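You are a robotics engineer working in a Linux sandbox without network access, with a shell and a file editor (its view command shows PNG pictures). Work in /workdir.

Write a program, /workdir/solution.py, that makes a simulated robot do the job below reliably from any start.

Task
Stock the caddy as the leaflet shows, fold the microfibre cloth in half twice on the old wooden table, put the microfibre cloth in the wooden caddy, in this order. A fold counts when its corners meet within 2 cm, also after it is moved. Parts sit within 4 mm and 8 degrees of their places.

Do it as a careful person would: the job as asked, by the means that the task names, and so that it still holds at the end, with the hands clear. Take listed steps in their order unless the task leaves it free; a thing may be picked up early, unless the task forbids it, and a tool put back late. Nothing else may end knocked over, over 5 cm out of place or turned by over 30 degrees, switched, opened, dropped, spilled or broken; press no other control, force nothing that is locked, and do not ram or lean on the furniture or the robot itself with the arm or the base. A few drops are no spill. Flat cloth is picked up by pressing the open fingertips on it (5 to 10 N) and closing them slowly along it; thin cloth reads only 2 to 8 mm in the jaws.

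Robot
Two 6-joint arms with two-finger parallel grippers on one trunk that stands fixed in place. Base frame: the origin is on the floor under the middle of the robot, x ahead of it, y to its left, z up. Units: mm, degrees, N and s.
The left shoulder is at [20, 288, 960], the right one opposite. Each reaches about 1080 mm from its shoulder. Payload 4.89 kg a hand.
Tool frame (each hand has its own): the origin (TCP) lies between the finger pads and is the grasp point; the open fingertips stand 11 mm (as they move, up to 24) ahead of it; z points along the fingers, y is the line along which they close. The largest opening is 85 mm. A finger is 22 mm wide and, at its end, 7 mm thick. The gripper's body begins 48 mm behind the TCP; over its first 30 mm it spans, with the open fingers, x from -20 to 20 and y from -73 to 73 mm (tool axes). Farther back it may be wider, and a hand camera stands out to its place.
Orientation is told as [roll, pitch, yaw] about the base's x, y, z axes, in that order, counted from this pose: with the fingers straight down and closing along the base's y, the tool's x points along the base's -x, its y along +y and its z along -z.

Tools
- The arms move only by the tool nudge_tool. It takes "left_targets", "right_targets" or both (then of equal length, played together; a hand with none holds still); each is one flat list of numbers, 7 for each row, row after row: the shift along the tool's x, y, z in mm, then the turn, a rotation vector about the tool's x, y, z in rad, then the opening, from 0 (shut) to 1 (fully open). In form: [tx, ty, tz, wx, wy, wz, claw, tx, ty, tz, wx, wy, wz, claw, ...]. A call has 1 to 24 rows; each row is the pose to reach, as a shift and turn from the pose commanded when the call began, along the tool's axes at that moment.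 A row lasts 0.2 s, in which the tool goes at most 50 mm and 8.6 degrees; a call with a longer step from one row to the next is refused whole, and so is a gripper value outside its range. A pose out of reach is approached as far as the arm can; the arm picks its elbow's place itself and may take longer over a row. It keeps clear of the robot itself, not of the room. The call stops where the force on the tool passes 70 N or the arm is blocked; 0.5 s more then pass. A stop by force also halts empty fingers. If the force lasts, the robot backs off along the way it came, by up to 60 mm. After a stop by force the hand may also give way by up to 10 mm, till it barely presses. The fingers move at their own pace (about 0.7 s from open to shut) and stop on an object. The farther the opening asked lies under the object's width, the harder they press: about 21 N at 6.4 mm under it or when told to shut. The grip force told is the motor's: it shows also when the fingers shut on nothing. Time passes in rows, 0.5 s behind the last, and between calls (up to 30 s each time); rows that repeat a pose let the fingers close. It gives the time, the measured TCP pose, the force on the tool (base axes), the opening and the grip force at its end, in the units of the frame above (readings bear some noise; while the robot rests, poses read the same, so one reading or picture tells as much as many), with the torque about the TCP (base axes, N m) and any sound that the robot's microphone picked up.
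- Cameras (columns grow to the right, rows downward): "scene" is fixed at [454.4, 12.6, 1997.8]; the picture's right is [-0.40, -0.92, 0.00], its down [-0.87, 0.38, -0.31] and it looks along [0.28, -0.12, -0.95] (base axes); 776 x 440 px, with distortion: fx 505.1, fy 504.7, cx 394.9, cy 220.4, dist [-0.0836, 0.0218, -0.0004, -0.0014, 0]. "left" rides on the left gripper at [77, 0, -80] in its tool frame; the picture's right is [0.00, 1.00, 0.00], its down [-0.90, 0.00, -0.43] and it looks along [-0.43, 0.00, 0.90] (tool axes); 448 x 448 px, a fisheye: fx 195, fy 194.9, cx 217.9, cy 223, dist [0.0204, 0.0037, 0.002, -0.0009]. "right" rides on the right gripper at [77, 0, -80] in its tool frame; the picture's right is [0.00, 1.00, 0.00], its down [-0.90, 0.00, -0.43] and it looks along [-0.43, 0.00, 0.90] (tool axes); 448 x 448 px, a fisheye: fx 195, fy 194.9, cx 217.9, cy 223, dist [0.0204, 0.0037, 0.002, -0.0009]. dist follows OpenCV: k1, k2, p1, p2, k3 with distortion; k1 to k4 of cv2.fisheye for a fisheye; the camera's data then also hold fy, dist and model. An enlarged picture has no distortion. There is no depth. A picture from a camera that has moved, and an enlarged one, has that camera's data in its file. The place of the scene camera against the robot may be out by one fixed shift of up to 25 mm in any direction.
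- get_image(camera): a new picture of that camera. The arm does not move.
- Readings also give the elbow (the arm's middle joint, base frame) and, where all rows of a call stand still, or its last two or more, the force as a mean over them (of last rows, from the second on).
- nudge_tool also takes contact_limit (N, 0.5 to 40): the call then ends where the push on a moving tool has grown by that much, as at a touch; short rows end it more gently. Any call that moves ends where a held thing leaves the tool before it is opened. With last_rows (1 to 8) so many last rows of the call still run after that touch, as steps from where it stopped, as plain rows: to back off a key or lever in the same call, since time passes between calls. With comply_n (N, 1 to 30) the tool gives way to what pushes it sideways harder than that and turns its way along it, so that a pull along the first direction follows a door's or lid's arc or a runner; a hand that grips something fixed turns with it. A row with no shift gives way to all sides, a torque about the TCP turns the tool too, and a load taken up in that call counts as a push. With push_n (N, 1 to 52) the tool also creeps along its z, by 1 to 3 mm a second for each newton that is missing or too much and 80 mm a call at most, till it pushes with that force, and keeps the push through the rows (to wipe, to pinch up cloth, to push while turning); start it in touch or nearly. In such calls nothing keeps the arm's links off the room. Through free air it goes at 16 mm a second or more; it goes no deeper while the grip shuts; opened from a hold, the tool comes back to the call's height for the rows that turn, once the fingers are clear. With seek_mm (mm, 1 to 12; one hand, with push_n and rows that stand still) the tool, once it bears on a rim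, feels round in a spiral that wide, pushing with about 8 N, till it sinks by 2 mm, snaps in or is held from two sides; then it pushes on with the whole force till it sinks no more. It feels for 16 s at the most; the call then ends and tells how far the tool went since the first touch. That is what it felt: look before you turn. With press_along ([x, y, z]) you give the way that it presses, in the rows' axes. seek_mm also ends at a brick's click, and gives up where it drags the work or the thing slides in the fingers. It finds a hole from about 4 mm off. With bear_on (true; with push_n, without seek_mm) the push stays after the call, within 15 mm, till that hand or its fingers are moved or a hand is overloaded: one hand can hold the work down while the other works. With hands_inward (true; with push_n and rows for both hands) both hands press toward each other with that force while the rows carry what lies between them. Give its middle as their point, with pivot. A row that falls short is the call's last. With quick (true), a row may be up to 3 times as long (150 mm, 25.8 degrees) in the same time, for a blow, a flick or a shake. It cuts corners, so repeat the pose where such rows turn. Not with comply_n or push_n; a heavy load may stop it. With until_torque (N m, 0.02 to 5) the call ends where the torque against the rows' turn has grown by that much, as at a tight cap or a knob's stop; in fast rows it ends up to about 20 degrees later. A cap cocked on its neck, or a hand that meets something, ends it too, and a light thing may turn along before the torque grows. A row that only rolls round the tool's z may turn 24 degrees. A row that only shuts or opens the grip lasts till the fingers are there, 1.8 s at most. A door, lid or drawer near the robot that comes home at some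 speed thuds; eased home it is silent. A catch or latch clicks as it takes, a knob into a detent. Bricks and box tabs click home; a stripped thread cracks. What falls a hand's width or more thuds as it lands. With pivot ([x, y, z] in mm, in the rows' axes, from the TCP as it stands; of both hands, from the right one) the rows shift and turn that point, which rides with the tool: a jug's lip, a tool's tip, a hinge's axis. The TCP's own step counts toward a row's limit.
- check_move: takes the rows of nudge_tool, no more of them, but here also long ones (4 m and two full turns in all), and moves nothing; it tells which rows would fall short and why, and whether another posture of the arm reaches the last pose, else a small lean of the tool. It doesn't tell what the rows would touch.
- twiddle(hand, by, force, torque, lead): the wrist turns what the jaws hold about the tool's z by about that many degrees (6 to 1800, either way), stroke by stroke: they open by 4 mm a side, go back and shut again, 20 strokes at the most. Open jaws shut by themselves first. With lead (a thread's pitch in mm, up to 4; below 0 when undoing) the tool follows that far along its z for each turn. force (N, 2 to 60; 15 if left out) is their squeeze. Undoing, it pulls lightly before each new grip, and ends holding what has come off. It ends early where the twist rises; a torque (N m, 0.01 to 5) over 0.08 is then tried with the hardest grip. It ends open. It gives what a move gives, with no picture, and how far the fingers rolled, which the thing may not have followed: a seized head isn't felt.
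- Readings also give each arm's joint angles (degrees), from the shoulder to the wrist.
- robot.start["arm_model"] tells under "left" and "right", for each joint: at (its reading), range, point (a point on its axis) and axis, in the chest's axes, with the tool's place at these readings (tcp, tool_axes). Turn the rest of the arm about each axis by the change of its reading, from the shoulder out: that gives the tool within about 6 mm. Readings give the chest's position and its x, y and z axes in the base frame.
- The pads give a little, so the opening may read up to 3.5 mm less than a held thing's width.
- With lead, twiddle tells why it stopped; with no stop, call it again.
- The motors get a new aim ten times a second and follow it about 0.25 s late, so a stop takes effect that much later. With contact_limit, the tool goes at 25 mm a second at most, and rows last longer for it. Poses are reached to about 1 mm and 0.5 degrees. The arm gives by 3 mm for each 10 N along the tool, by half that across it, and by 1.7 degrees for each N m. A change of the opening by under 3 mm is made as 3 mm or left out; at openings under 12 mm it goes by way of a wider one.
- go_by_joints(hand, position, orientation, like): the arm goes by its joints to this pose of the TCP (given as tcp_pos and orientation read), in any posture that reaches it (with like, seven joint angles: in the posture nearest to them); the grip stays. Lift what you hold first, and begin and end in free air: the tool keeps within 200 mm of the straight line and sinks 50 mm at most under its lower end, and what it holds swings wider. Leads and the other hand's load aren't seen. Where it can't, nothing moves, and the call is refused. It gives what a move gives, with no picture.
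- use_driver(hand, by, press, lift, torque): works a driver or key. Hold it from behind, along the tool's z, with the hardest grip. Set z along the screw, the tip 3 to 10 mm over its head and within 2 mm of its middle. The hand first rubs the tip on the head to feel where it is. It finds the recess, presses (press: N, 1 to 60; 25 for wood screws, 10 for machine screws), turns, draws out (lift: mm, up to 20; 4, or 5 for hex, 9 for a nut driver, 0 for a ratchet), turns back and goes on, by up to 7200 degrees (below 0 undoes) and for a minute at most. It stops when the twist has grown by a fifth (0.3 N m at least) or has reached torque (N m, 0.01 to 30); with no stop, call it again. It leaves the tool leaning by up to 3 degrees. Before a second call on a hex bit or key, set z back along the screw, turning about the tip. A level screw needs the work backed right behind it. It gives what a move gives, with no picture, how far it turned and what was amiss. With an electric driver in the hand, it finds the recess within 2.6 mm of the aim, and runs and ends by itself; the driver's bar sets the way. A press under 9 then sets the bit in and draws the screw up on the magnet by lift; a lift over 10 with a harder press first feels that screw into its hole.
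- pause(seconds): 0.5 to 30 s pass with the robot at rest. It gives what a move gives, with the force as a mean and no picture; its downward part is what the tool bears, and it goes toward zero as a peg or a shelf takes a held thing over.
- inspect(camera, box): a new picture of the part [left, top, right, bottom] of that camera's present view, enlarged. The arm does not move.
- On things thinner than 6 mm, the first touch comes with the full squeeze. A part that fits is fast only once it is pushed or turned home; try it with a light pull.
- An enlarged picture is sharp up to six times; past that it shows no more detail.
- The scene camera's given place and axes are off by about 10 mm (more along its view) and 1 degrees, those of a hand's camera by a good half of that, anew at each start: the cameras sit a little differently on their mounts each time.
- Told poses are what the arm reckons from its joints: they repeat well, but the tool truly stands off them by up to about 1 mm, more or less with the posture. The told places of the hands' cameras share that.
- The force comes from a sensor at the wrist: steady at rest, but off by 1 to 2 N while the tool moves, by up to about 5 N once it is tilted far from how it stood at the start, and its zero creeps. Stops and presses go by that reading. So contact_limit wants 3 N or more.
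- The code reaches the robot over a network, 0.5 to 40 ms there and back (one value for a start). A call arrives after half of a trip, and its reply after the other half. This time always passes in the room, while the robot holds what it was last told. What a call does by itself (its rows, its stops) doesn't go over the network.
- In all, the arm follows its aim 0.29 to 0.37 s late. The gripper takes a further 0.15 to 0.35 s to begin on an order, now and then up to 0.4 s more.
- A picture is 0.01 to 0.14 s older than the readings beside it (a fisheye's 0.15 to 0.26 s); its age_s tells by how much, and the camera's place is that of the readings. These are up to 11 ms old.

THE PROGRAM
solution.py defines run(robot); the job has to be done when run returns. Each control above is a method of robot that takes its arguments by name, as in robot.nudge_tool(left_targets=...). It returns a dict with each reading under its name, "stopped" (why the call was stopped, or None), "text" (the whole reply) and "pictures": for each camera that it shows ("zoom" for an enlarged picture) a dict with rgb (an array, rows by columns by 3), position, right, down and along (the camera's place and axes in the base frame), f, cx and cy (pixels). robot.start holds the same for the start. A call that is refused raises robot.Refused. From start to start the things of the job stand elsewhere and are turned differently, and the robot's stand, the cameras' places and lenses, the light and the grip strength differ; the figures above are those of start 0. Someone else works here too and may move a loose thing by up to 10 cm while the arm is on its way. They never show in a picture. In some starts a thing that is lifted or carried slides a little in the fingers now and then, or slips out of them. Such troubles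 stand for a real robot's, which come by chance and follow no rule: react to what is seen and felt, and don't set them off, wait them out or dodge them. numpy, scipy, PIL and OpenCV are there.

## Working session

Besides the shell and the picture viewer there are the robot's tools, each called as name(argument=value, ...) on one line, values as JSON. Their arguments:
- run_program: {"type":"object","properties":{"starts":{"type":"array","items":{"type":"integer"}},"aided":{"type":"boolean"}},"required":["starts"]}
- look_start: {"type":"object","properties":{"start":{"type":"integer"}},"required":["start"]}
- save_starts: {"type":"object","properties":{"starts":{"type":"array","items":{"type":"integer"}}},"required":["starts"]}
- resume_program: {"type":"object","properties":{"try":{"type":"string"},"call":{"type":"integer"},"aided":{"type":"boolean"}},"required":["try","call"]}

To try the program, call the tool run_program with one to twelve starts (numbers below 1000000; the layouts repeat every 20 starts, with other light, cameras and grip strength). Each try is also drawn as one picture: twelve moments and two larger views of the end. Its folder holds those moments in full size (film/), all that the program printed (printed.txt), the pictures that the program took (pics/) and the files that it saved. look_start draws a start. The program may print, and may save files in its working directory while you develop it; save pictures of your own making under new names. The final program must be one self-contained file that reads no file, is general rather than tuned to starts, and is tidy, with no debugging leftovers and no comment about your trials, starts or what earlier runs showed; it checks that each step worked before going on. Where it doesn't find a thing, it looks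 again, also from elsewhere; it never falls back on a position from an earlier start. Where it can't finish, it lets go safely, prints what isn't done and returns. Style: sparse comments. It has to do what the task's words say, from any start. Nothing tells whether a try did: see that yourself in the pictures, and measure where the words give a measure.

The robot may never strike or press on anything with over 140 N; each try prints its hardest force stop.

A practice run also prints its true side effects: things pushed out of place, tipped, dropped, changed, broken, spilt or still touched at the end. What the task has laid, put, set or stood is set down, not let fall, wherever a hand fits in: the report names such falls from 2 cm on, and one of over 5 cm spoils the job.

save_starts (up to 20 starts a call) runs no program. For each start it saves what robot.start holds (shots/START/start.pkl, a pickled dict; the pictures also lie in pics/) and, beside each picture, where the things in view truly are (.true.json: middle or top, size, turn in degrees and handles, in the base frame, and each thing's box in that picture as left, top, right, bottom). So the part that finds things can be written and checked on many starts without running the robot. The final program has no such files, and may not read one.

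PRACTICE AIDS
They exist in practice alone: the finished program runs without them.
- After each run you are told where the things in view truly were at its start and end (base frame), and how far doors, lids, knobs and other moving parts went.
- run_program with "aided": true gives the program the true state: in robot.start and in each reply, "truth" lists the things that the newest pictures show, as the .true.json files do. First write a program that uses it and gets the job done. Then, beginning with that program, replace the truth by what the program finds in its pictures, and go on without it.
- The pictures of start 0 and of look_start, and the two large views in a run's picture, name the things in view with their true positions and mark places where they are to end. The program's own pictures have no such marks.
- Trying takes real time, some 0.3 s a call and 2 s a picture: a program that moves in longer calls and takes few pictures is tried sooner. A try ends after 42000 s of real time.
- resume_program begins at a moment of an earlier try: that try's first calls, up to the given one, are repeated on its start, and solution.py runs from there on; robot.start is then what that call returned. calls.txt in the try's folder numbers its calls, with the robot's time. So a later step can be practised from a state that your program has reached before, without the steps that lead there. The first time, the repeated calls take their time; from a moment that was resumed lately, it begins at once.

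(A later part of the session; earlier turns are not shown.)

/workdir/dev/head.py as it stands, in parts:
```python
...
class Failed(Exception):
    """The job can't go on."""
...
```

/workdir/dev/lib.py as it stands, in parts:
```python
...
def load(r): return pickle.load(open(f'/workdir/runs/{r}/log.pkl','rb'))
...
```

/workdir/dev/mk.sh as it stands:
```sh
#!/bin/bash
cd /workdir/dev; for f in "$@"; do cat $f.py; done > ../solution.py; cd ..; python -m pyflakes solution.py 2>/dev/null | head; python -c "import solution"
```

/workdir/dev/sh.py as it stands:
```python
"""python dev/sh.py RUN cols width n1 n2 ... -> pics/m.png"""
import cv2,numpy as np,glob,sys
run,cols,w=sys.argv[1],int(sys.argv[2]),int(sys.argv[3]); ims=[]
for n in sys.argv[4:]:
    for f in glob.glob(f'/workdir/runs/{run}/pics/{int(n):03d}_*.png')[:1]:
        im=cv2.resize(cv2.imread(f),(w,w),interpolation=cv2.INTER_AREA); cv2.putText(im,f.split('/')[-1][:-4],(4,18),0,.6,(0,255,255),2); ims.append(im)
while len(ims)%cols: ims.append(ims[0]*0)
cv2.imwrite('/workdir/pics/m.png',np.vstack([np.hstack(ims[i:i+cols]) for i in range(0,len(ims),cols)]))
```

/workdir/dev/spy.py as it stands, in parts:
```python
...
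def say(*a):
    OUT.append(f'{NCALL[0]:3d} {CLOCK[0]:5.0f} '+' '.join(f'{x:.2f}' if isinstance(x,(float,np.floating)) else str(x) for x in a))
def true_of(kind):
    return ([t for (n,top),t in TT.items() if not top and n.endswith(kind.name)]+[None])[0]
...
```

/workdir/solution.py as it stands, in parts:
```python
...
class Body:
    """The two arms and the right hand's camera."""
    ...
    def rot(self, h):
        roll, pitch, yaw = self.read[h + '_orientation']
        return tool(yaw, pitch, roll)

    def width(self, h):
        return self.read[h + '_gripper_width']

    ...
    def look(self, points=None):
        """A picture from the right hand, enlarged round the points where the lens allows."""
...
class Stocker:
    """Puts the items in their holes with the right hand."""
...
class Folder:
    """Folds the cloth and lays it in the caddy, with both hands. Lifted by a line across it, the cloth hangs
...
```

View /workdir/runs/074_start678/film.png

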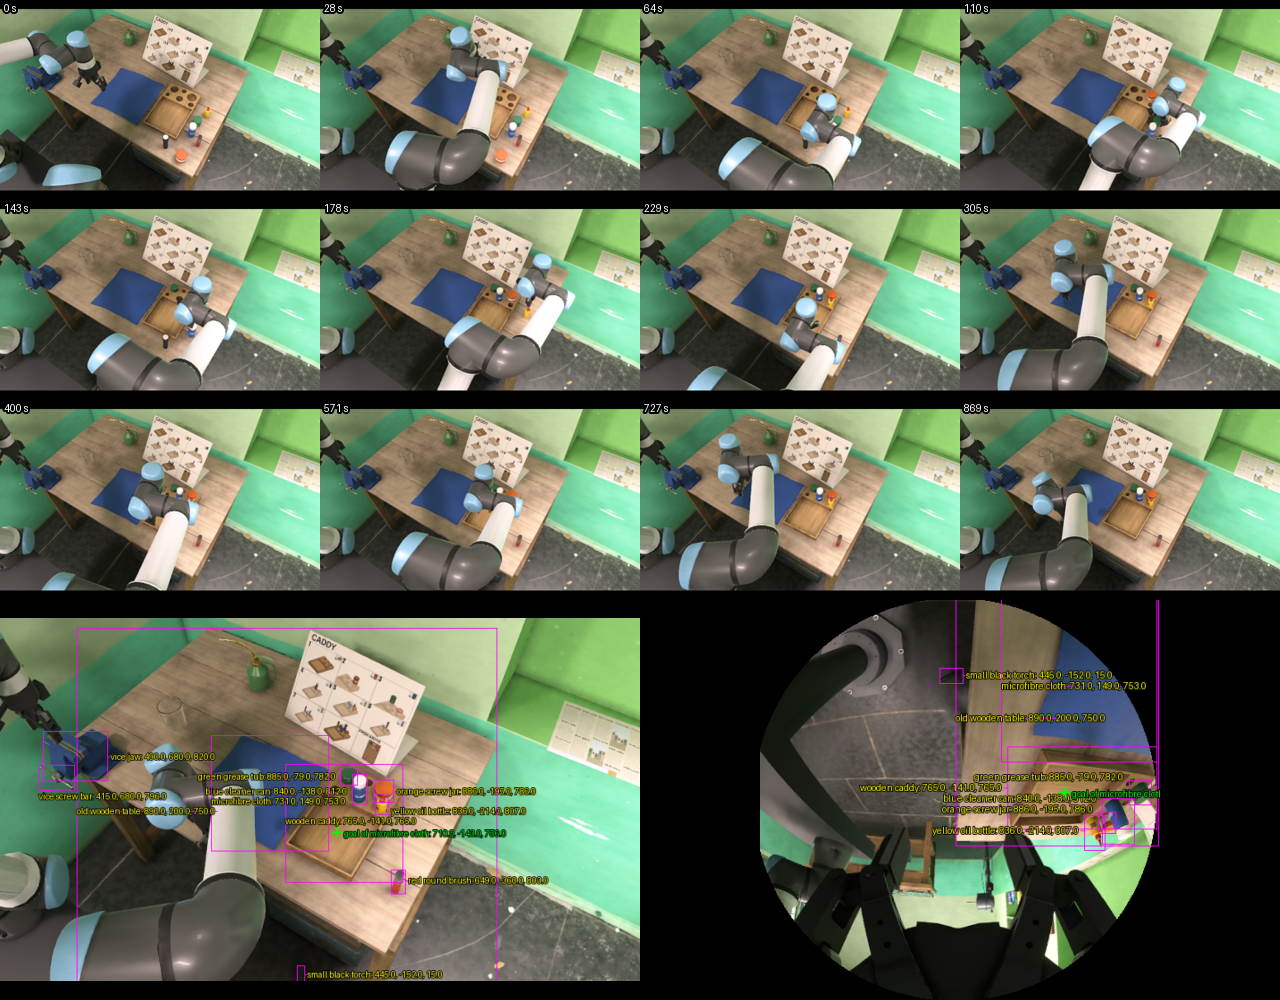

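```bash
cd /workdir && python dev/sh.py 074_start678 3 500 126 128 132 138 140 143 && python - <<'F'
import json
for n in ('126_right','128_right','132_zoom','138_right'):
    j=json.load(open(f'/workdir/runs/074_start678/pics/{n}.json')); print(n,j['position'],j['along'])
F
sed -n 98,112p runs/074_start678/calls.txt; cat dev/body.py; grep -n "def route" -A62 dev/geo.py
```

```text
126_right [474.9, -274.2, 976.5] [0.4835, 0.3725, -0.7922]
128_right [474.8, -275.4, 958.9] [0.4832, 0.3724, -0.7923]
132_zoom [477.0, -275.0, 924.6] [0.4835, 0.3725, -0.7921]
138_right [516.0, -204.6, 1089.7] [0.4304, 0.0037, -0.9026]
98 210.7 s nudge_tool
99 212.2 s nudge_tool
100 216.6 s nudge_tool
101 216.7 s get_image
102 218.2 s nudge_tool
103 218.2 s get_image
104 219.4 s nudge_tool
105 221.5 s nudge_tool
106 223.3 s nudge_tool
107 223.4 s inspect
108 225.9 s nudge_tool
109 227.8 s nudge_tool
110 228.9 s nudge_tool
111 231.3 s nudge_tool
112 231.4 s get_image


PARK = (420, 520, 1080), tool(), 1


class Body:
    """The two arms and the right hand's camera."""

    def __init__(self, robot):
        self.robot = robot
        self.read = dict(robot.start)
        self.claw = {h: min(1.0, self.width(h) / 85) for h in HANDS}
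        self.fix = np.zeros(6)
        pic, p, R = robot.start['pictures']['right'], self.pos('right'), self.rot('right')
        self.lens = dict(pic, **{k: R.T @ pic[k] for k in ('right', 'down', 'along')},
                         position=R.T @ (pic['position'] - p))

    def pos(self, h):
        return np.array(self.read[h + '_tcp_pos'], float)

    def rot(self, h):
        roll, pitch, yaw = self.read[h + '_orientation']
        return tool(yaw, pitch, roll)

    def width(self, h):
        return self.read[h + '_gripper_width']

    def nudge(self, **args):
        """Returns why the call ended early, or None."""
        reply = self.robot.nudge_tool(**args)
        self.read.update(reply)
        return reply['stopped'] or next((key for key in reply if 'out of reach' in key), None)

    def play(self, paths, **options):
        """paths: for each hand a list of (position, rotation, opening)."""
        bases = {h: (self.pos(h), self.rot(h)) for h in paths}
        for i in range(0, len(next(iter(paths.values()))), 24):
            args = {}
            for h, path in paths.items():
                (p0, R0), rows = bases[h], path[i:i + 24]
                args[h + '_targets'] = [float(v) for p, R, claw in rows
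                                        for v in (*(p - p0) @ R0, *rotvec(R0.T @ R), np.clip(claw, 0, 1))]
                bases[h], self.claw[h] = rows[-1][:2], rows[-1][2]
            stopped = self.nudge(**args, **options)
            if stopped:
                return stopped
        return None

    def go(self, *stops, step=42.0, hold=0, **options):
        """Each stop gives (position, rotation, opening) for the hands that move; what is None or left out stays."""
        paths = {h: [(self.pos(h), self.rot(h), self.claw[h])] for h in stops[0]}
        for stop in stops:
            ways, count = {}, 1
            for h, path in paths.items():
                p, R, claw = (old if new is None else new for old, new in zip(path[-1], (*stop[h], None, None)))
                pose, length, angle = way(h, *path[-1][:2], p, R)
                ways[h] = pose, claw
                count = max(count, int(np.ceil(max(length / step, angle / 7.8))))
            for h, (pose, claw) in ways.items():
                paths[h] += [(*pose(t), claw) for t in np.arange(1, count + 1) / count]
        return self.play({h: path[1:] + path[-1:] * hold for h, path in paths.items()}, **options)

    def still(self, claws, **options):
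        for h, rows in claws.items():
            self.claw[h] = rows[-1]
        return self.nudge(**{h + '_targets': [float(v) for claw in rows for v in (0, 0, 0, 0, 0, 0, claw)]
                             for h, rows in claws.items()}, **options)

    def view_from(self, p, R, width):
        """What the right hand's camera would cover with the hand at this pose."""
        pic = dict(self.lens, **{k: R @ self.lens[k] for k in ('right', 'down', 'along')},
                   position=p + R @ self.lens['position'])
        return View(pic, self.fix, (p, R, width))

    def left_hand(self):
        return Boxes(self.pos('left'), self.rot('left'), hand_boxes(self.width('left')))

    def look(self, points=None):
        """A picture from the right hand, enlarged round the points where the lens allows."""
        hand = self.pos('right'), self.rot('right'), self.width('right')
        if points is not None:
            view = self.view_from(*hand)
            uv = view.project(points)
            middle, half = (uv.min(0) + uv.max(0)) / 2, max(np.ptp(uv, axis=0).max() / 2 + 8, 45)
            if half < 125 and np.linalg.norm(np.abs(middle - view.c) + half) < 215:
                box = [float(v) for v in (*(middle - half), *(middle + half))]
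                return View(self.robot.inspect(camera='right', box=box)['pictures']['zoom'], self.fix, hand)
        return View(self.robot.get_image(camera='right')['pictures']['right'], self.fix, hand)

    def look_from(self, eye, R):
        p = np.array(eye, float) - R @ self.lens['position']
        while not reachable('right', p, R, 15) and p[0] > 450:
            p -= 15 * unit(at(p - BASES['right'], 0))
        return self.look_with(p, R)

    def look_with(self, p, R):
        """A picture with the open hand at a pose; where the straight way falls short, it goes nearer the arm's base."""
        if self.go({'right': (p, R, 1)}, hold=2) and np.linalg.norm(p - self.pos('right')) > 30:
            here = self.pos('right')
            nearer = at(here + 150 * unit(at(BASES['right'] - here, 0)), max(here[2], 980))
            self.go({'right': (nearer,)})
            self.go({'right': (None, R)}, {'right': (p, R, 1)}, hold=2)
        return self.look()
123:def route(start, end, shape, points, ground, margin, nearest):
124-    """Poses that take a shape in the right hand from start to above end, low over the ground and round the points."""
125-    (p0, R0), (p1, R1) = start, end
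126-    pose, _, angle = way('right', p0, R0, p1, R1)
127-    poses = [pose(t) for t in np.linspace(0, 1, int(angle / 10) + 2)]
128-    cell, low, high = max(4, margin / 2), np.minimum(p0, p1), np.maximum(p0, p1)
129-    cells = grid(*(np.arange(a - 300, b + 300, cell) for a, b in zip(low[:2], high[:2])), [0])[:, :, 0]
130-
131-    def index(P):
132-        steps = np.round((P - cells[0, 0])[..., :2] / cell).astype(int)
133-        return tuple(np.clip(steps, 0, np.array(cells.shape[:2]) - 1).T)
134-
135-    tops, k = ground(cells).astype('f4'), 2 * int(margin / cell) + 1
136-    under = cv2.erode(tops, np.ones((7, 7), 'u1'))
137-    np.maximum.at(tops, index(points), points[:, 2])
138-    tops = cv2.dilate(tops, cv2.getStructuringElement(cv2.MORPH_ELLIPSE, (k, k)))
139-    corner = [min(low[0] - cell, max(nearest, low[0] - 150)), low[1] - 15, 0]
140-    allowed = ((cells >= corner) & (cells <= high + 120)).all(-1)
141-    levels, costs = np.zeros((2, len(poses), *tops.shape), 'f4')
142-    ball = 62 * unit(grid(np.arange(-8, 9), np.arange(-8, 9), [-4]).reshape(-1, 3))
143-    for i, (p, R) in enumerate(poses):
144-        joints = [joint - p + ball for joint in wrist('right', p, R)[0]]
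145-        levels[i] = lowest_levels(tops, cell, np.vstack([shape @ R.T, *joints])) + LIFT
146-        bottom = levels[i] + (shape @ R[2]).min()
147-        ok = allowed & (bottom < ABOVE_ALL + 25)
148-        ok[ok] = reachable('right', cells[ok] + np.outer(levels[i][ok], UP), R, 2)
149-        costs[i] = np.where(ok, 1 + np.maximum(bottom - under, LIFT) / 6, np.inf)
150-    path = cheapest_path(costs, levels / cell, (0, *index(p0)), (len(poses) - 1, *index(p1)))
151-    if path is None:
152-        return None
153-    places = np.vstack([p0, cells[path[1:]][1:-1], p1])
154-    heights = maximum_filter(levels[path], 5, mode='nearest')
155-    return [(at(places[i], heights[i]), poses[path[0][i]][1]) for i in [*range(0, len(heights) - 1, 2), -1]]
```

View /workdir/pics/m.png

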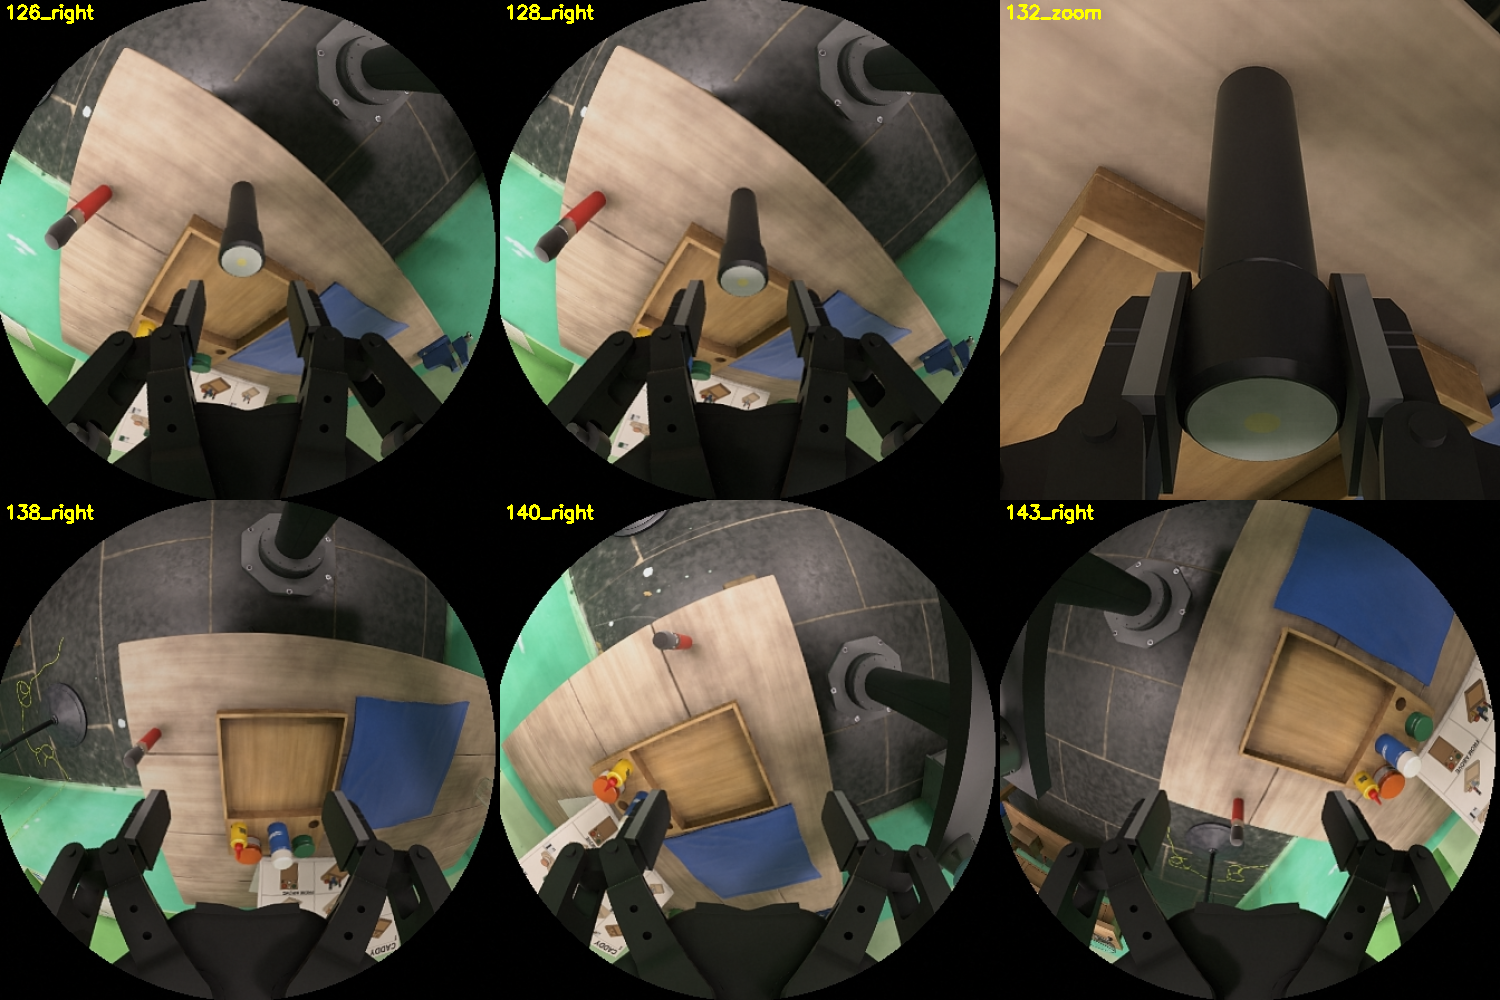

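```bash
cd /workdir && sed -n 1,26p dev/head.py; cat dev/spy.py | head -50; cat dev/opt.py; grep -n "def hand_boxes" -A22 dev/geo.py; cat > dev/e29.py <<'F'
_in_hand=in_hand
def in_hand(kind,pitch,depth): return _in_hand(kind,pitch,depth+DEEPER*(kind.name=='torch' and abs(pitch) in(0,12,24,34)))
DEEPER=10
Stocker.check=lambda s:None; Folder.bring_to=lambda s,n:None; _search=Stocker.search
def search(s,kind,near):
    s.body.look()
    if true_of(kind)['centre'][2]<740: raise Failed('off the table')
    return _search(s,kind,near)
Stocker.search=search; _nudge=Body.nudge
def nudge(b,**a):
    r=_nudge(b,**a)
    if r: say('   width',b.width('right'),b.read['right_finger_force'],b.read['right_contact_force'],b.rot('right')[:,0])
    return r
Body.nudge=nudge
F
dev/mk.sh head geo see items scene body bench stock fold main spy opt e12 e29
```

```text
"""Stock the caddy as its leaflet shows, fold the cloth in half twice and lay it in the caddy."""
from collections import namedtuple
from contextlib import suppress
from functools import partial

import cv2
import numpy as np
from scipy.ndimage import gaussian_filter1d, maximum_filter
from scipy.optimize import least_squares
from scipy.sparse import coo_matrix
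from scipy.sparse.csgraph import dijkstra
from scipy.spatial.distance import cdist
from scipy.spatial.transform import Rotation as Rot

HANDS = ('left', 'right')
BASES = {'left': np.array([60.0, 420.0, 960.0]), 'right': np.array([60.0, -420.0, 960.0])}
OUTWARD = {'left': np.array([0.0, 130.0, 0.0]), 'right': np.array([0.0, -130.0, 0.0])}
UP = np.array([0.0, 0.0, 1.0])
TABLE = 750.0
RIM, FLOOR = TABLE + 30, TABLE + 6
LIFT = 20.0
ABOVE_ALL = TABLE + 140

# In the leaflet's order. hole: x, y, radius in the caddy's frame (x toward the holes).
# parts: stacked cylinders (from, to, radius, colour). hold: height and width where it is gripped.
Kind = namedtuple('Kind', 'name hole hold parts')

# ---- development only ----
import pickle, time, traceback
np.set_printoptions(precision=1, suppress=True, linewidth=200)
LOG=[]; TT={}; TAG=['']; OUT=[]; CLOCK=[0]; NCALL=[0]
def say(*a):
    OUT.append(f'{NCALL[0]:3d} {CLOCK[0]:5.0f} '+' '.join(f'{x:.2f}' if isinstance(x,(float,np.floating)) else str(x) for x in a))
def true_of(kind):
    return ([t for (n,top),t in TT.items() if not top and n.endswith(kind.name)]+[None])[0]
def corners():
    t=TT.get(('microfibre cloth',False))
    if not t: return ''
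    c=np.array(t['own_corners']); c=c[np.argsort(c[:,2])]; D=np.linalg.norm((c[:,None]-c[None])[...,:2],axis=2)
    return ' '.join('%d,%d,%d'%tuple(q) for q in c)+' max%d'%D.max()
SPY=[]
def note(*a,thing=None,caddy=None,cloth=None,hang=False):
    a=list(a)
    if hang and SPY and 'truth' in SPY[0].start:
        for cam in ('right','left','scene'):
            t=[t for t in SPY[0].r.get_image(camera=cam)['truth'] if 'cloth' in t['name']]; NCALL[0]+=1
            if t: c=np.array(t[0]['own_corners'])[[2,3,0,1]]; a+=['L4',c[3],'|',' '.join('%d,%d,%d'%tuple(q) for q in (c-c[3])[:3])]; break
    if cloth is not None: a+=['\n        seen',' '.join('%d,%d'%tuple(q[:2].round()) for q in cloth.corners),'\n        true',corners()]
    if thing is not None:
        t=true_of(thing.kind); a+=[thing.middle,'tilt',round(float(np.degrees(np.arccos(np.clip(thing.axis[2],-1,1)))),1)]
        if t: a+=['err',thing.middle-t['centre'],t['tilt']]
    if caddy is not None:
        t=TT.get(('wooden caddy',False)); a+=[caddy]
        if t: a+=['err',caddy[:3]-[*t['centre'][:2],t['yaw']+90]]
    if LOG: LOG[-1].setdefault('notes',[]).append(list(map(str,a[:3]))); LOG[-1]['tag']=LOG[-1]['tag'] or ' '.join(map(str,a[:2]))
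    say(*a)
class Spy:
    def __init__(s, robot):
        SPY[:]=[s]; s.r=robot; s.start=robot.start; s.Refused=robot.Refused; s.last=dict(robot.start); s.note(robot.start)
    def note(s, r):
        CLOCK[0]=r.get('clock',CLOCK[0])
        for t in r.get('truth') or []:
            k=t['name'],'top' in t; old=TT.get(k); TT[k]=t
            if old and 'cloth' not in t['name'] and 'centre' in t and old['centre'][2]<812 and t['centre'][2]<812 and np.linalg.norm(np.subtract(old['centre'],t['centre']))>4: say('   TRUTH moved',t['name'],old['centre'],t['centre'],t.get('tilt'))
        if 'clock' in r and 'right_tcp_pos' in r: s.last=r
        if r.get('stopped') and 'as much as was asked' not in r['stopped']: say('   STOP', r['stopped'][:110], r.get('right_tcp_pos'))
        for k in r:
            if 'heard' in k or 'reach' in k: say('   ', k, r[k])
    def __getattr__(s, name):
        def call(**kw):
            r=getattr(s.r,name)(**kw); NCALL[0]+=1; s.note(r)
            if name in('get_image','inspect'):
                L=s.last; o=L['right_orientation']
                LOG.append(dict(tag=TAG[0],t=L['clock'],n=NCALL[0],pic=next(iter(r['pictures'].values())),p=np.array(L['right_tcp_pos']),R=tool(o[2],o[1],o[0]),w=L['right_gripper_width'],truth=r.get('truth'),left=(L['left_tcp_pos'],L['left_orientation'])))
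            return r
        return call
STOCK=True
8:def hand_boxes(width):
9-    """Fingertips, fingers, links, body, wrist and camera as boxes in the tool's frame."""
10-    w, t = width / 2, tips(width)
11-    return np.array([[[-12, w, t - 10], [12, w + 8, t]],
12-                     [[-12, -w - 8, t - 10], [12, -w, t]],
13-                     [[-12, w, t - 38], [12, w + 13, t - 10]],
14-                     [[-12, -w - 13, t - 38], [12, -w, t - 10]],
15-                     [[-20, w + 1, -48], [20, w + 29, t - 36]],
16-                     [[-20, -w - 29, -48], [20, -w - 1, t - 36]],
17-                     [[-20, -73, -78], [20, 73, -48]],
18-                     [[-38, -65, -110], [38, 65, -78]],
19-                     [[-54, -45, -290], [45, 45, -78]],
20-                     [[38, -26, -120], [102, 26, -58]]], float)
21-
22-
23-def underhang(R, width):
24-    """How far the hand reaches below the TCP."""
25-    boxes = hand_boxes(width)
26-    return -np.minimum(boxes[:, 0] * R[2], boxes[:, 1] * R[2]).sum(1).min()
27-
28-
29-def wrist(hand, p, R):
30-    """The two joints behind the hand, the link that leads on from them and the normal of the arm's plane."""
```

run_program(starts=[678,662,701], aided=true)

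```text
start 678: the program ran to its end; ended at 302 s after 145 calls; force stops 0; side effects: none; picture: runs/075_start678/film.png
truly, at the start (base frame, mm): wooden caddy middle [766.0, -142.0, 765.0], turned -88.0 degrees; orange screw jar middle [538.0, -321.0, 780.0], turned -173.0 degrees; green grease tub middle [761.0, -297.0, 776.0], turned 175.0 degrees; blue cleaner can middle [684.0, -302.0, 806.0], turned -44.0 degrees; yellow oil bottle middle [833.0, -322.0, 801.0], turned 116.0 degrees; small black torch middle [552.0, -220.0, 809.0], turned 62.0 degrees; red round brush middle [649.0, -360.0, 803.0], turned -91.0 degrees; microfibre cloth middle [731.0, 149.0, 753.0], its own corners [[551.0, 303.0, 754.0], [577.0, -19.0, 753.0], [900.0, 0.0, 754.0], [874.0, 323.0, 753.0]], 100% lying open; old wooden table top [890.0, 200.0, 750.0], turned -90.0 degrees; wooden caddy top [711.0, -144.0, 756.0], turned -88.0 degrees
truly, at the end (base frame, mm): wooden caddy middle [766.0, -142.0, 765.0], turned -88.0 degrees; orange screw jar middle [887.0, -196.0, 786.0], turned -169.0 degrees; green grease tub middle [886.0, -79.0, 782.0], turned 123.0 degrees; blue cleaner can middle [842.0, -139.0, 812.0], turned -44.0 degrees; yellow oil bottle middle [837.0, -215.0, 807.0], turned -116.0 degrees; small black torch middle [903.0, -136.0, 815.0], turned 2.0 degrees; red round brush middle [832.0, -63.0, 809.0], turned -106.0 degrees; microfibre cloth middle [731.0, 149.0, 753.0], its own corners [[551.0, 303.0, 754.0], [577.0, -19.0, 753.0], [900.0, 0.0, 754.0], [874.0, 323.0, 753.0]], 100% lying open; old wooden table top [890.0, 200.0, 750.0], turned -90.0 degrees; wooden caddy top [711.0, -144.0, 756.0], turned -88.0 degrees; leaflet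 middle [1091.0, 32.0, 883.0], turned -97.0 degrees; vice jaw middle [490.0, 680.0, 820.0], slid to 0.0 (shut 0.0, open 80.0); vice screw bar middle [415.0, 680.0, 796.0], turned to 0.0 degrees (shut 0.0, open 200.0)
truly, parts that move: vice jaw slides from 0 (shut) to 80 (open) mm: 0 at the start, 0 to 0 on the way, 0 at the end; vice screw bar turns from 0 (shut) to 200 (open) degrees: 0 at the start, 0 to 0 on the way, 0 at the end
Done: the caddy is stocked, and the cloth lies in it, folded twice.
577,-19,753 874,323,753 551,303,754 900,0,754 max462

start 662: the program ran to its end; ended at 288 s after 138 calls; force stops 0; side effects: none; picture: runs/075_start662/film.png
truly, at the start (base frame, mm): wooden caddy middle [631.0, -246.0, 765.0], turned -91.0 degrees; orange screw jar middle [488.0, -463.0, 780.0], turned 3.0 degrees; green grease tub middle [612.0, -403.0, 776.0], turned -89.0 degrees; blue cleaner can middle [855.0, -442.0, 806.0], turned 109.0 degrees; yellow oil bottle middle [487.0, -387.0, 801.0], turned 18.0 degrees; small black torch middle [702.0, -410.0, 809.0], turned 39.0 degrees; red round brush middle [553.0, -384.0, 803.0], turned -89.0 degrees; microfibre cloth middle [661.0, 97.0, 753.0], its own corners [[479.0, 249.0, 754.0], [510.0, -73.0, 753.0], [832.0, -49.0, 754.0], [801.0, 273.0, 753.0]], 100% lying open; old wooden table top [840.0, 100.0, 750.0], turned -90.0 degrees; wooden caddy top [576.0, -245.0, 756.0], turned -91.0 degrees
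truly, at the end (base frame, mm): wooden caddy middle [630.0, -246.0, 765.0], turned -91.0 degrees; orange screw jar middle [750.0, -308.0, 786.0], turned -4.0 degrees; green grease tub middle [753.0, -192.0, 782.0], turned -90.0 degrees; blue cleaner can middle [707.0, -249.0, 812.0], turned 109.0 degrees; yellow oil bottle middle [699.0, -325.0, 807.0], turned -87.0 degrees; small black torch middle [768.0, -248.0, 815.0], turned 32.0 degrees; red round brush middle [700.0, -172.0, 809.0], turned 171.0 degrees; microfibre cloth middle [661.0, 97.0, 753.0], its own corners [[479.0, 249.0, 754.0], [510.0, -73.0, 753.0], [832.0, -49.0, 754.0], [801.0, 273.0, 753.0]], 100% lying open; old wooden table top [840.0, 100.0, 750.0], turned -90.0 degrees; wooden caddy top [576.0, -245.0, 756.0], turned -91.0 degrees; vice jaw middle [440.0, 580.0, 820.0], slid to 0.0 (shut 0.0, open 80.0); vice screw bar middle [365.0, 580.0, 796.0], turned to 0.0 degrees (shut 0.0, open 200.0); leaflet middle [1005.0, -156.0, 883.0], turned -101.0 degrees; tumbler middle [750.0, 450.0, 796.0], turned -90.0 degrees
truly, parts that move: vice jaw slides from 0 (shut) to 80 (open) mm: 0 at the start, 0 to 0 on the way, 0 at the end; vice screw bar turns from 0 (shut) to 200 (open) degrees: 0 at the start, 0 to 0 on the way, 0 at the end
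Done: the caddy is stocked, and the cloth lies in it, folded twice.
510,-73,753 801,273,753 479,249,754 832,-49,754 max461

start 701: the program ran to its end; ended at 258 s after 130 calls; force stops 0; side effects: none; picture: runs/075_start701/film.png
truly, at the start (base frame, mm): wooden caddy middle [698.0, -45.0, 765.0], turned -90.0 degrees; orange screw jar middle [534.0, -260.0, 780.0], turned -48.0 degrees; green grease tub middle [734.0, -195.0, 776.0], turned 138.0 degrees; blue cleaner can middle [920.0, -193.0, 806.0], turned 117.0 degrees; yellow oil bottle middle [842.0, -247.0, 801.0], turned -49.0 degrees; small black torch middle [916.0, -115.0, 809.0], turned 91.0 degrees; red round brush middle [605.0, -225.0, 803.0], turned -70.0 degrees; microfibre cloth middle [760.0, 253.0, 753.0], its own corners [[575.0, 400.0, 754.0], [613.0, 79.0, 753.0], [934.0, 111.0, 754.0], [896.0, 432.0, 753.0]], 100% lying open; old wooden table top [890.0, 300.0, 750.0], turned -90.0 degrees; wooden caddy top [643.0, -45.0, 756.0], turned -90.0 degrees
truly, at the end (base frame, mm): wooden caddy middle [698.0, -45.0, 765.0], turned -90.0 degrees; orange screw jar middle [817.0, -104.0, 786.0], turned -48.0 degrees; green grease tub middle [820.0, 12.0, 782.0], turned 138.0 degrees; blue cleaner can middle [773.0, -46.0, 812.0], turned 132.0 degrees; yellow oil bottle middle [768.0, -122.0, 807.0], turned -86.0 degrees; small black torch middle [836.0, -45.0, 815.0], turned 77.0 degrees; red round brush middle [767.0, 31.0, 809.0], turned -130.0 degrees; microfibre cloth middle [760.0, 253.0, 753.0], its own corners [[575.0, 400.0, 754.0], [613.0, 79.0, 753.0], [934.0, 111.0, 754.0], [896.0, 432.0, 753.0]], 100% lying open; old wooden table top [890.0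, 300.0, 750.0], turned -90.0 degrees; wooden caddy top [643.0, -45.0, 756.0], turned -90.0 degrees; leaflet middle [1098.0, 178.0, 883.0], turned -100.0 degrees; vice jaw middle [490.0, 780.0, 820.0], slid to 0.0 (shut 0.0, open 80.0); vice screw bar middle [415.0, 780.0, 796.0], turned to 0.0 degrees (shut 0.0, open 200.0)
truly, parts that move: vice jaw slides from 0 (shut) to 80 (open) mm: 0 at the start, 0 to 0 on the way, 0 at the end; vice screw bar turns from 0 (shut) to 200 (open) degrees: 0 at the start, 0 to 0 on the way, 0 at the end
Done: the caddy is stocked, and the cloth lies in it, folded twice.
613,79,753 896,432,753 575,400,754 934,111,754 max460
```

```bash
cd /workdir && for s in 678 662 701; do echo == $s; grep -v " caddy " runs/075_start$s/notes.txt | awk '/locate torch 1 15/{f=1} /locate brush 1 15/{f=0} f' | cut -c1-190; done
```

```text
== 678
 98   206 locate torch 1 15 0.81 [ 552.6 -218.1  808.8] tilt 0.00 err [ 0.6  1.9 -0.2] 0
100   207 locate torch 1 15 0.87 [ 553.5 -217.5  808.8] tilt 0.00 err [ 1.5  2.5 -0.2] 0
103   213 grip 30.80 33.90 [0.3, 0.0, 0.9]
104   213 reference 0.70 [ 1.7 -0.5 -3.1] [-0.3  1.   0.1]
104   213 travel 8 49 [[553, -217, 873], [601, -189, 903], [649, -177, 879], [697, -129, 879], [729, -97, 879], [769, -97, 879], [813, -97, 908], [861, -97, 931], [903, -136, 903], [903, -13
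107   218 held 0.65 [ 0.2 -0.  -0.2] [-0. -0. -0.] [ 585.4 -188.6  858.6] tilt 0.10 err [ 1.4  2.4 -0.4] 1
107   218 travel 8 42 [[585, -189, 903], [633, -189, 903], [681, -145, 879], [729, -97, 879], [777, -89, 879], [821, -89, 910], [869, -101, 931], [903, -136, 903]]
110   227 held 0.63 [ 0.5  0.1 -2.4] [ 0.2 -0.2 -0. ] [ 720.4 -104.5  835.7] tilt 0.10 err [1.4 1.5 0.7] 1
110   227 travel 8 25 [[720, -104, 877], [764, -84, 877], [812, -84, 901], [860, -96, 929], [903, -136, 901], [903, -136, 901]]
113   232 held 0.70 [0.2 0.4 1.6] [ 0. -0. -0.] [788.9 -83.9 857.8] tilt 0.10 err [ 1.9  1.1 -0.2] 1
113   232 travel 8 19 [[789, -84, 902], [821, -83, 902], [861, -99, 930], [903, -135, 902], [903, -135, 902]]
117   243 held 0.66 [ 1.2 -0.   0.4] [0. 0. 0.] [ 902.  -135.4  858.1] tilt 0.20 err [ 2.  -0.4  0.1] 0
119   247    width 30.40 33.70 [0.4, 0.0, 1.5] [-0.9  0.4 -0.2]
119   247 lower 24.48 [0.4, 0.0, 1.5]
120   248    width 30.40 34.00 [0.4, -0.2, 1.8] [-0.9  0.4 -0.2]
120   248 again [ 0.5  0.1 24.5] [0.4, -0.2, 1.8]
121   254    STOP stopped in row 2 (right hand): it sank and bears again, or is held from two sides; the commanded pose is now t [905.8, -136.2, 858.8]
121   254    width 30.40 33.70 [0.1, 0.2, 1.3] [-0.9  0.4 -0.2]
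121   254 seek [ 2.5 -0.9  0.8] [0.1, 0.2, 1.3]
123   258 plan 16 31.45 (0, 0)
123   258 travel 24 13 [[906, -136, 918], [756, -252, 914], [648, -360, 913], [648, -360, 913]]
== 662
 97   212 locate torch 1 15 0.62 [ 703.8 -410.   808.8] tilt 0.00 err [ 1.8  0.  -0.2] 0
 99   214 locate torch 1 15 0.69 [ 704.3 -410.   808.8] tilt 0.00 err [ 2.3  0.  -0.2] 0
102   220 grip 30.80 21.80 [0.2, -0.1, 0.8]
103   220 reference 0.64 [ 1.4  0.6 -1.5] [-0.8 -0.9  0. ]
103   220 travel 8 29 [[704, -410, 872], [752, -378, 872], [800, -374, 872], [812, -326, 872], [800, -282, 902], [768, -249, 902]]
106   229 held 0.60 [ 0.3  0.  -0. ] [-0.1  0.   0. ] [ 813.  -334.   829.1] tilt 0.20 err [ 2.  -0.  -0.9] 1
106   229 travel 8 12 [[813, -334, 872], [809, -290, 902], [769, -249, 902]]
109   233 held 0.60 [-0.2 -0.5 -2.2] [2.2 0.4 0. ] [ 807.3 -290.2  859.6] tilt 1.80 err [ 0.3 -1.2  0.6] 1
109   233 travel 8 7 [[809, -290, 901], [771, -248, 901], [771, -248, 901]]
112   237 held 0.64 [-0.5 -0.5 -0.2] [ 0.  0. -0.] [ 769.1 -249.5  859.2] tilt 0.40 err [ 0.1 -0.5  1.2] 2
114   242    width 30.40 22.10 [-0.2, 0.3, 2.2] [-0.9 -0.5  0. ]
114   242 lower 1.43 [-0.2, 0.3, 2.2]
116   245 plan 16 28.21 (0, 0)
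116   245 travel 24 12 [[771, -247, 916], [661, -337, 912], [553, -385, 912]]
== 701
 92   191 locate torch 1 15 0.85 [ 917.5 -115.5  808.8] tilt 0.00 err [ 1.5 -0.5 -0.2] 0
 94   192 locate torch 1 15 0.84 [ 917.4 -115.2  808.8] tilt 0.00 err [ 1.4 -0.2 -0.2] 0
 97   198 grip 29.90 32.90 [0.4, 0.3, 0.4]
 98   198 reference 0.72 [ 1.2 -0.7 -2. ] [0. 0. 0.]
 98   198 travel 8 12 [[916, -116, 872], [868, -68, 902], [836, -45, 902]]
101   203 held 0.69 [-0.1 -0.1  0.1] [-0.  0.  0.] [876.3 -75.3 859.5] tilt 0.00 err [ 1.3  0.7 -0.5] 0
101   203 travel 8 7 [[876, -76, 902], [836, -45, 902], [836, -45, 902]]
104   207 held 0.72 [-0.7 -0.2 -0. ] [0. 0. 0.] [836.2 -45.1 858.5] tilt 0.00 err [ 1.2  0.9 -0.5] 0
106   211    width 29.90 33.00 [-0.1, 0.2, 1.3] [-0.9 -0.4 -0.2]
106   211 lower -0.10 [-0.1, 0.2, 1.3]
108   215 plan 16 29.02 (0, 0)
108   215 travel 24 12 [[836, -45, 918], [689, -155, 914], [605, -227, 913]]
```

```bash
cd /workdir && cp bak/solution_074.py solution.py && python dev/lint.py; awk 'length>120' solution.py | wc -l; wc -l solution.py
```

```text
unused def run
0
1647 solution.py
```

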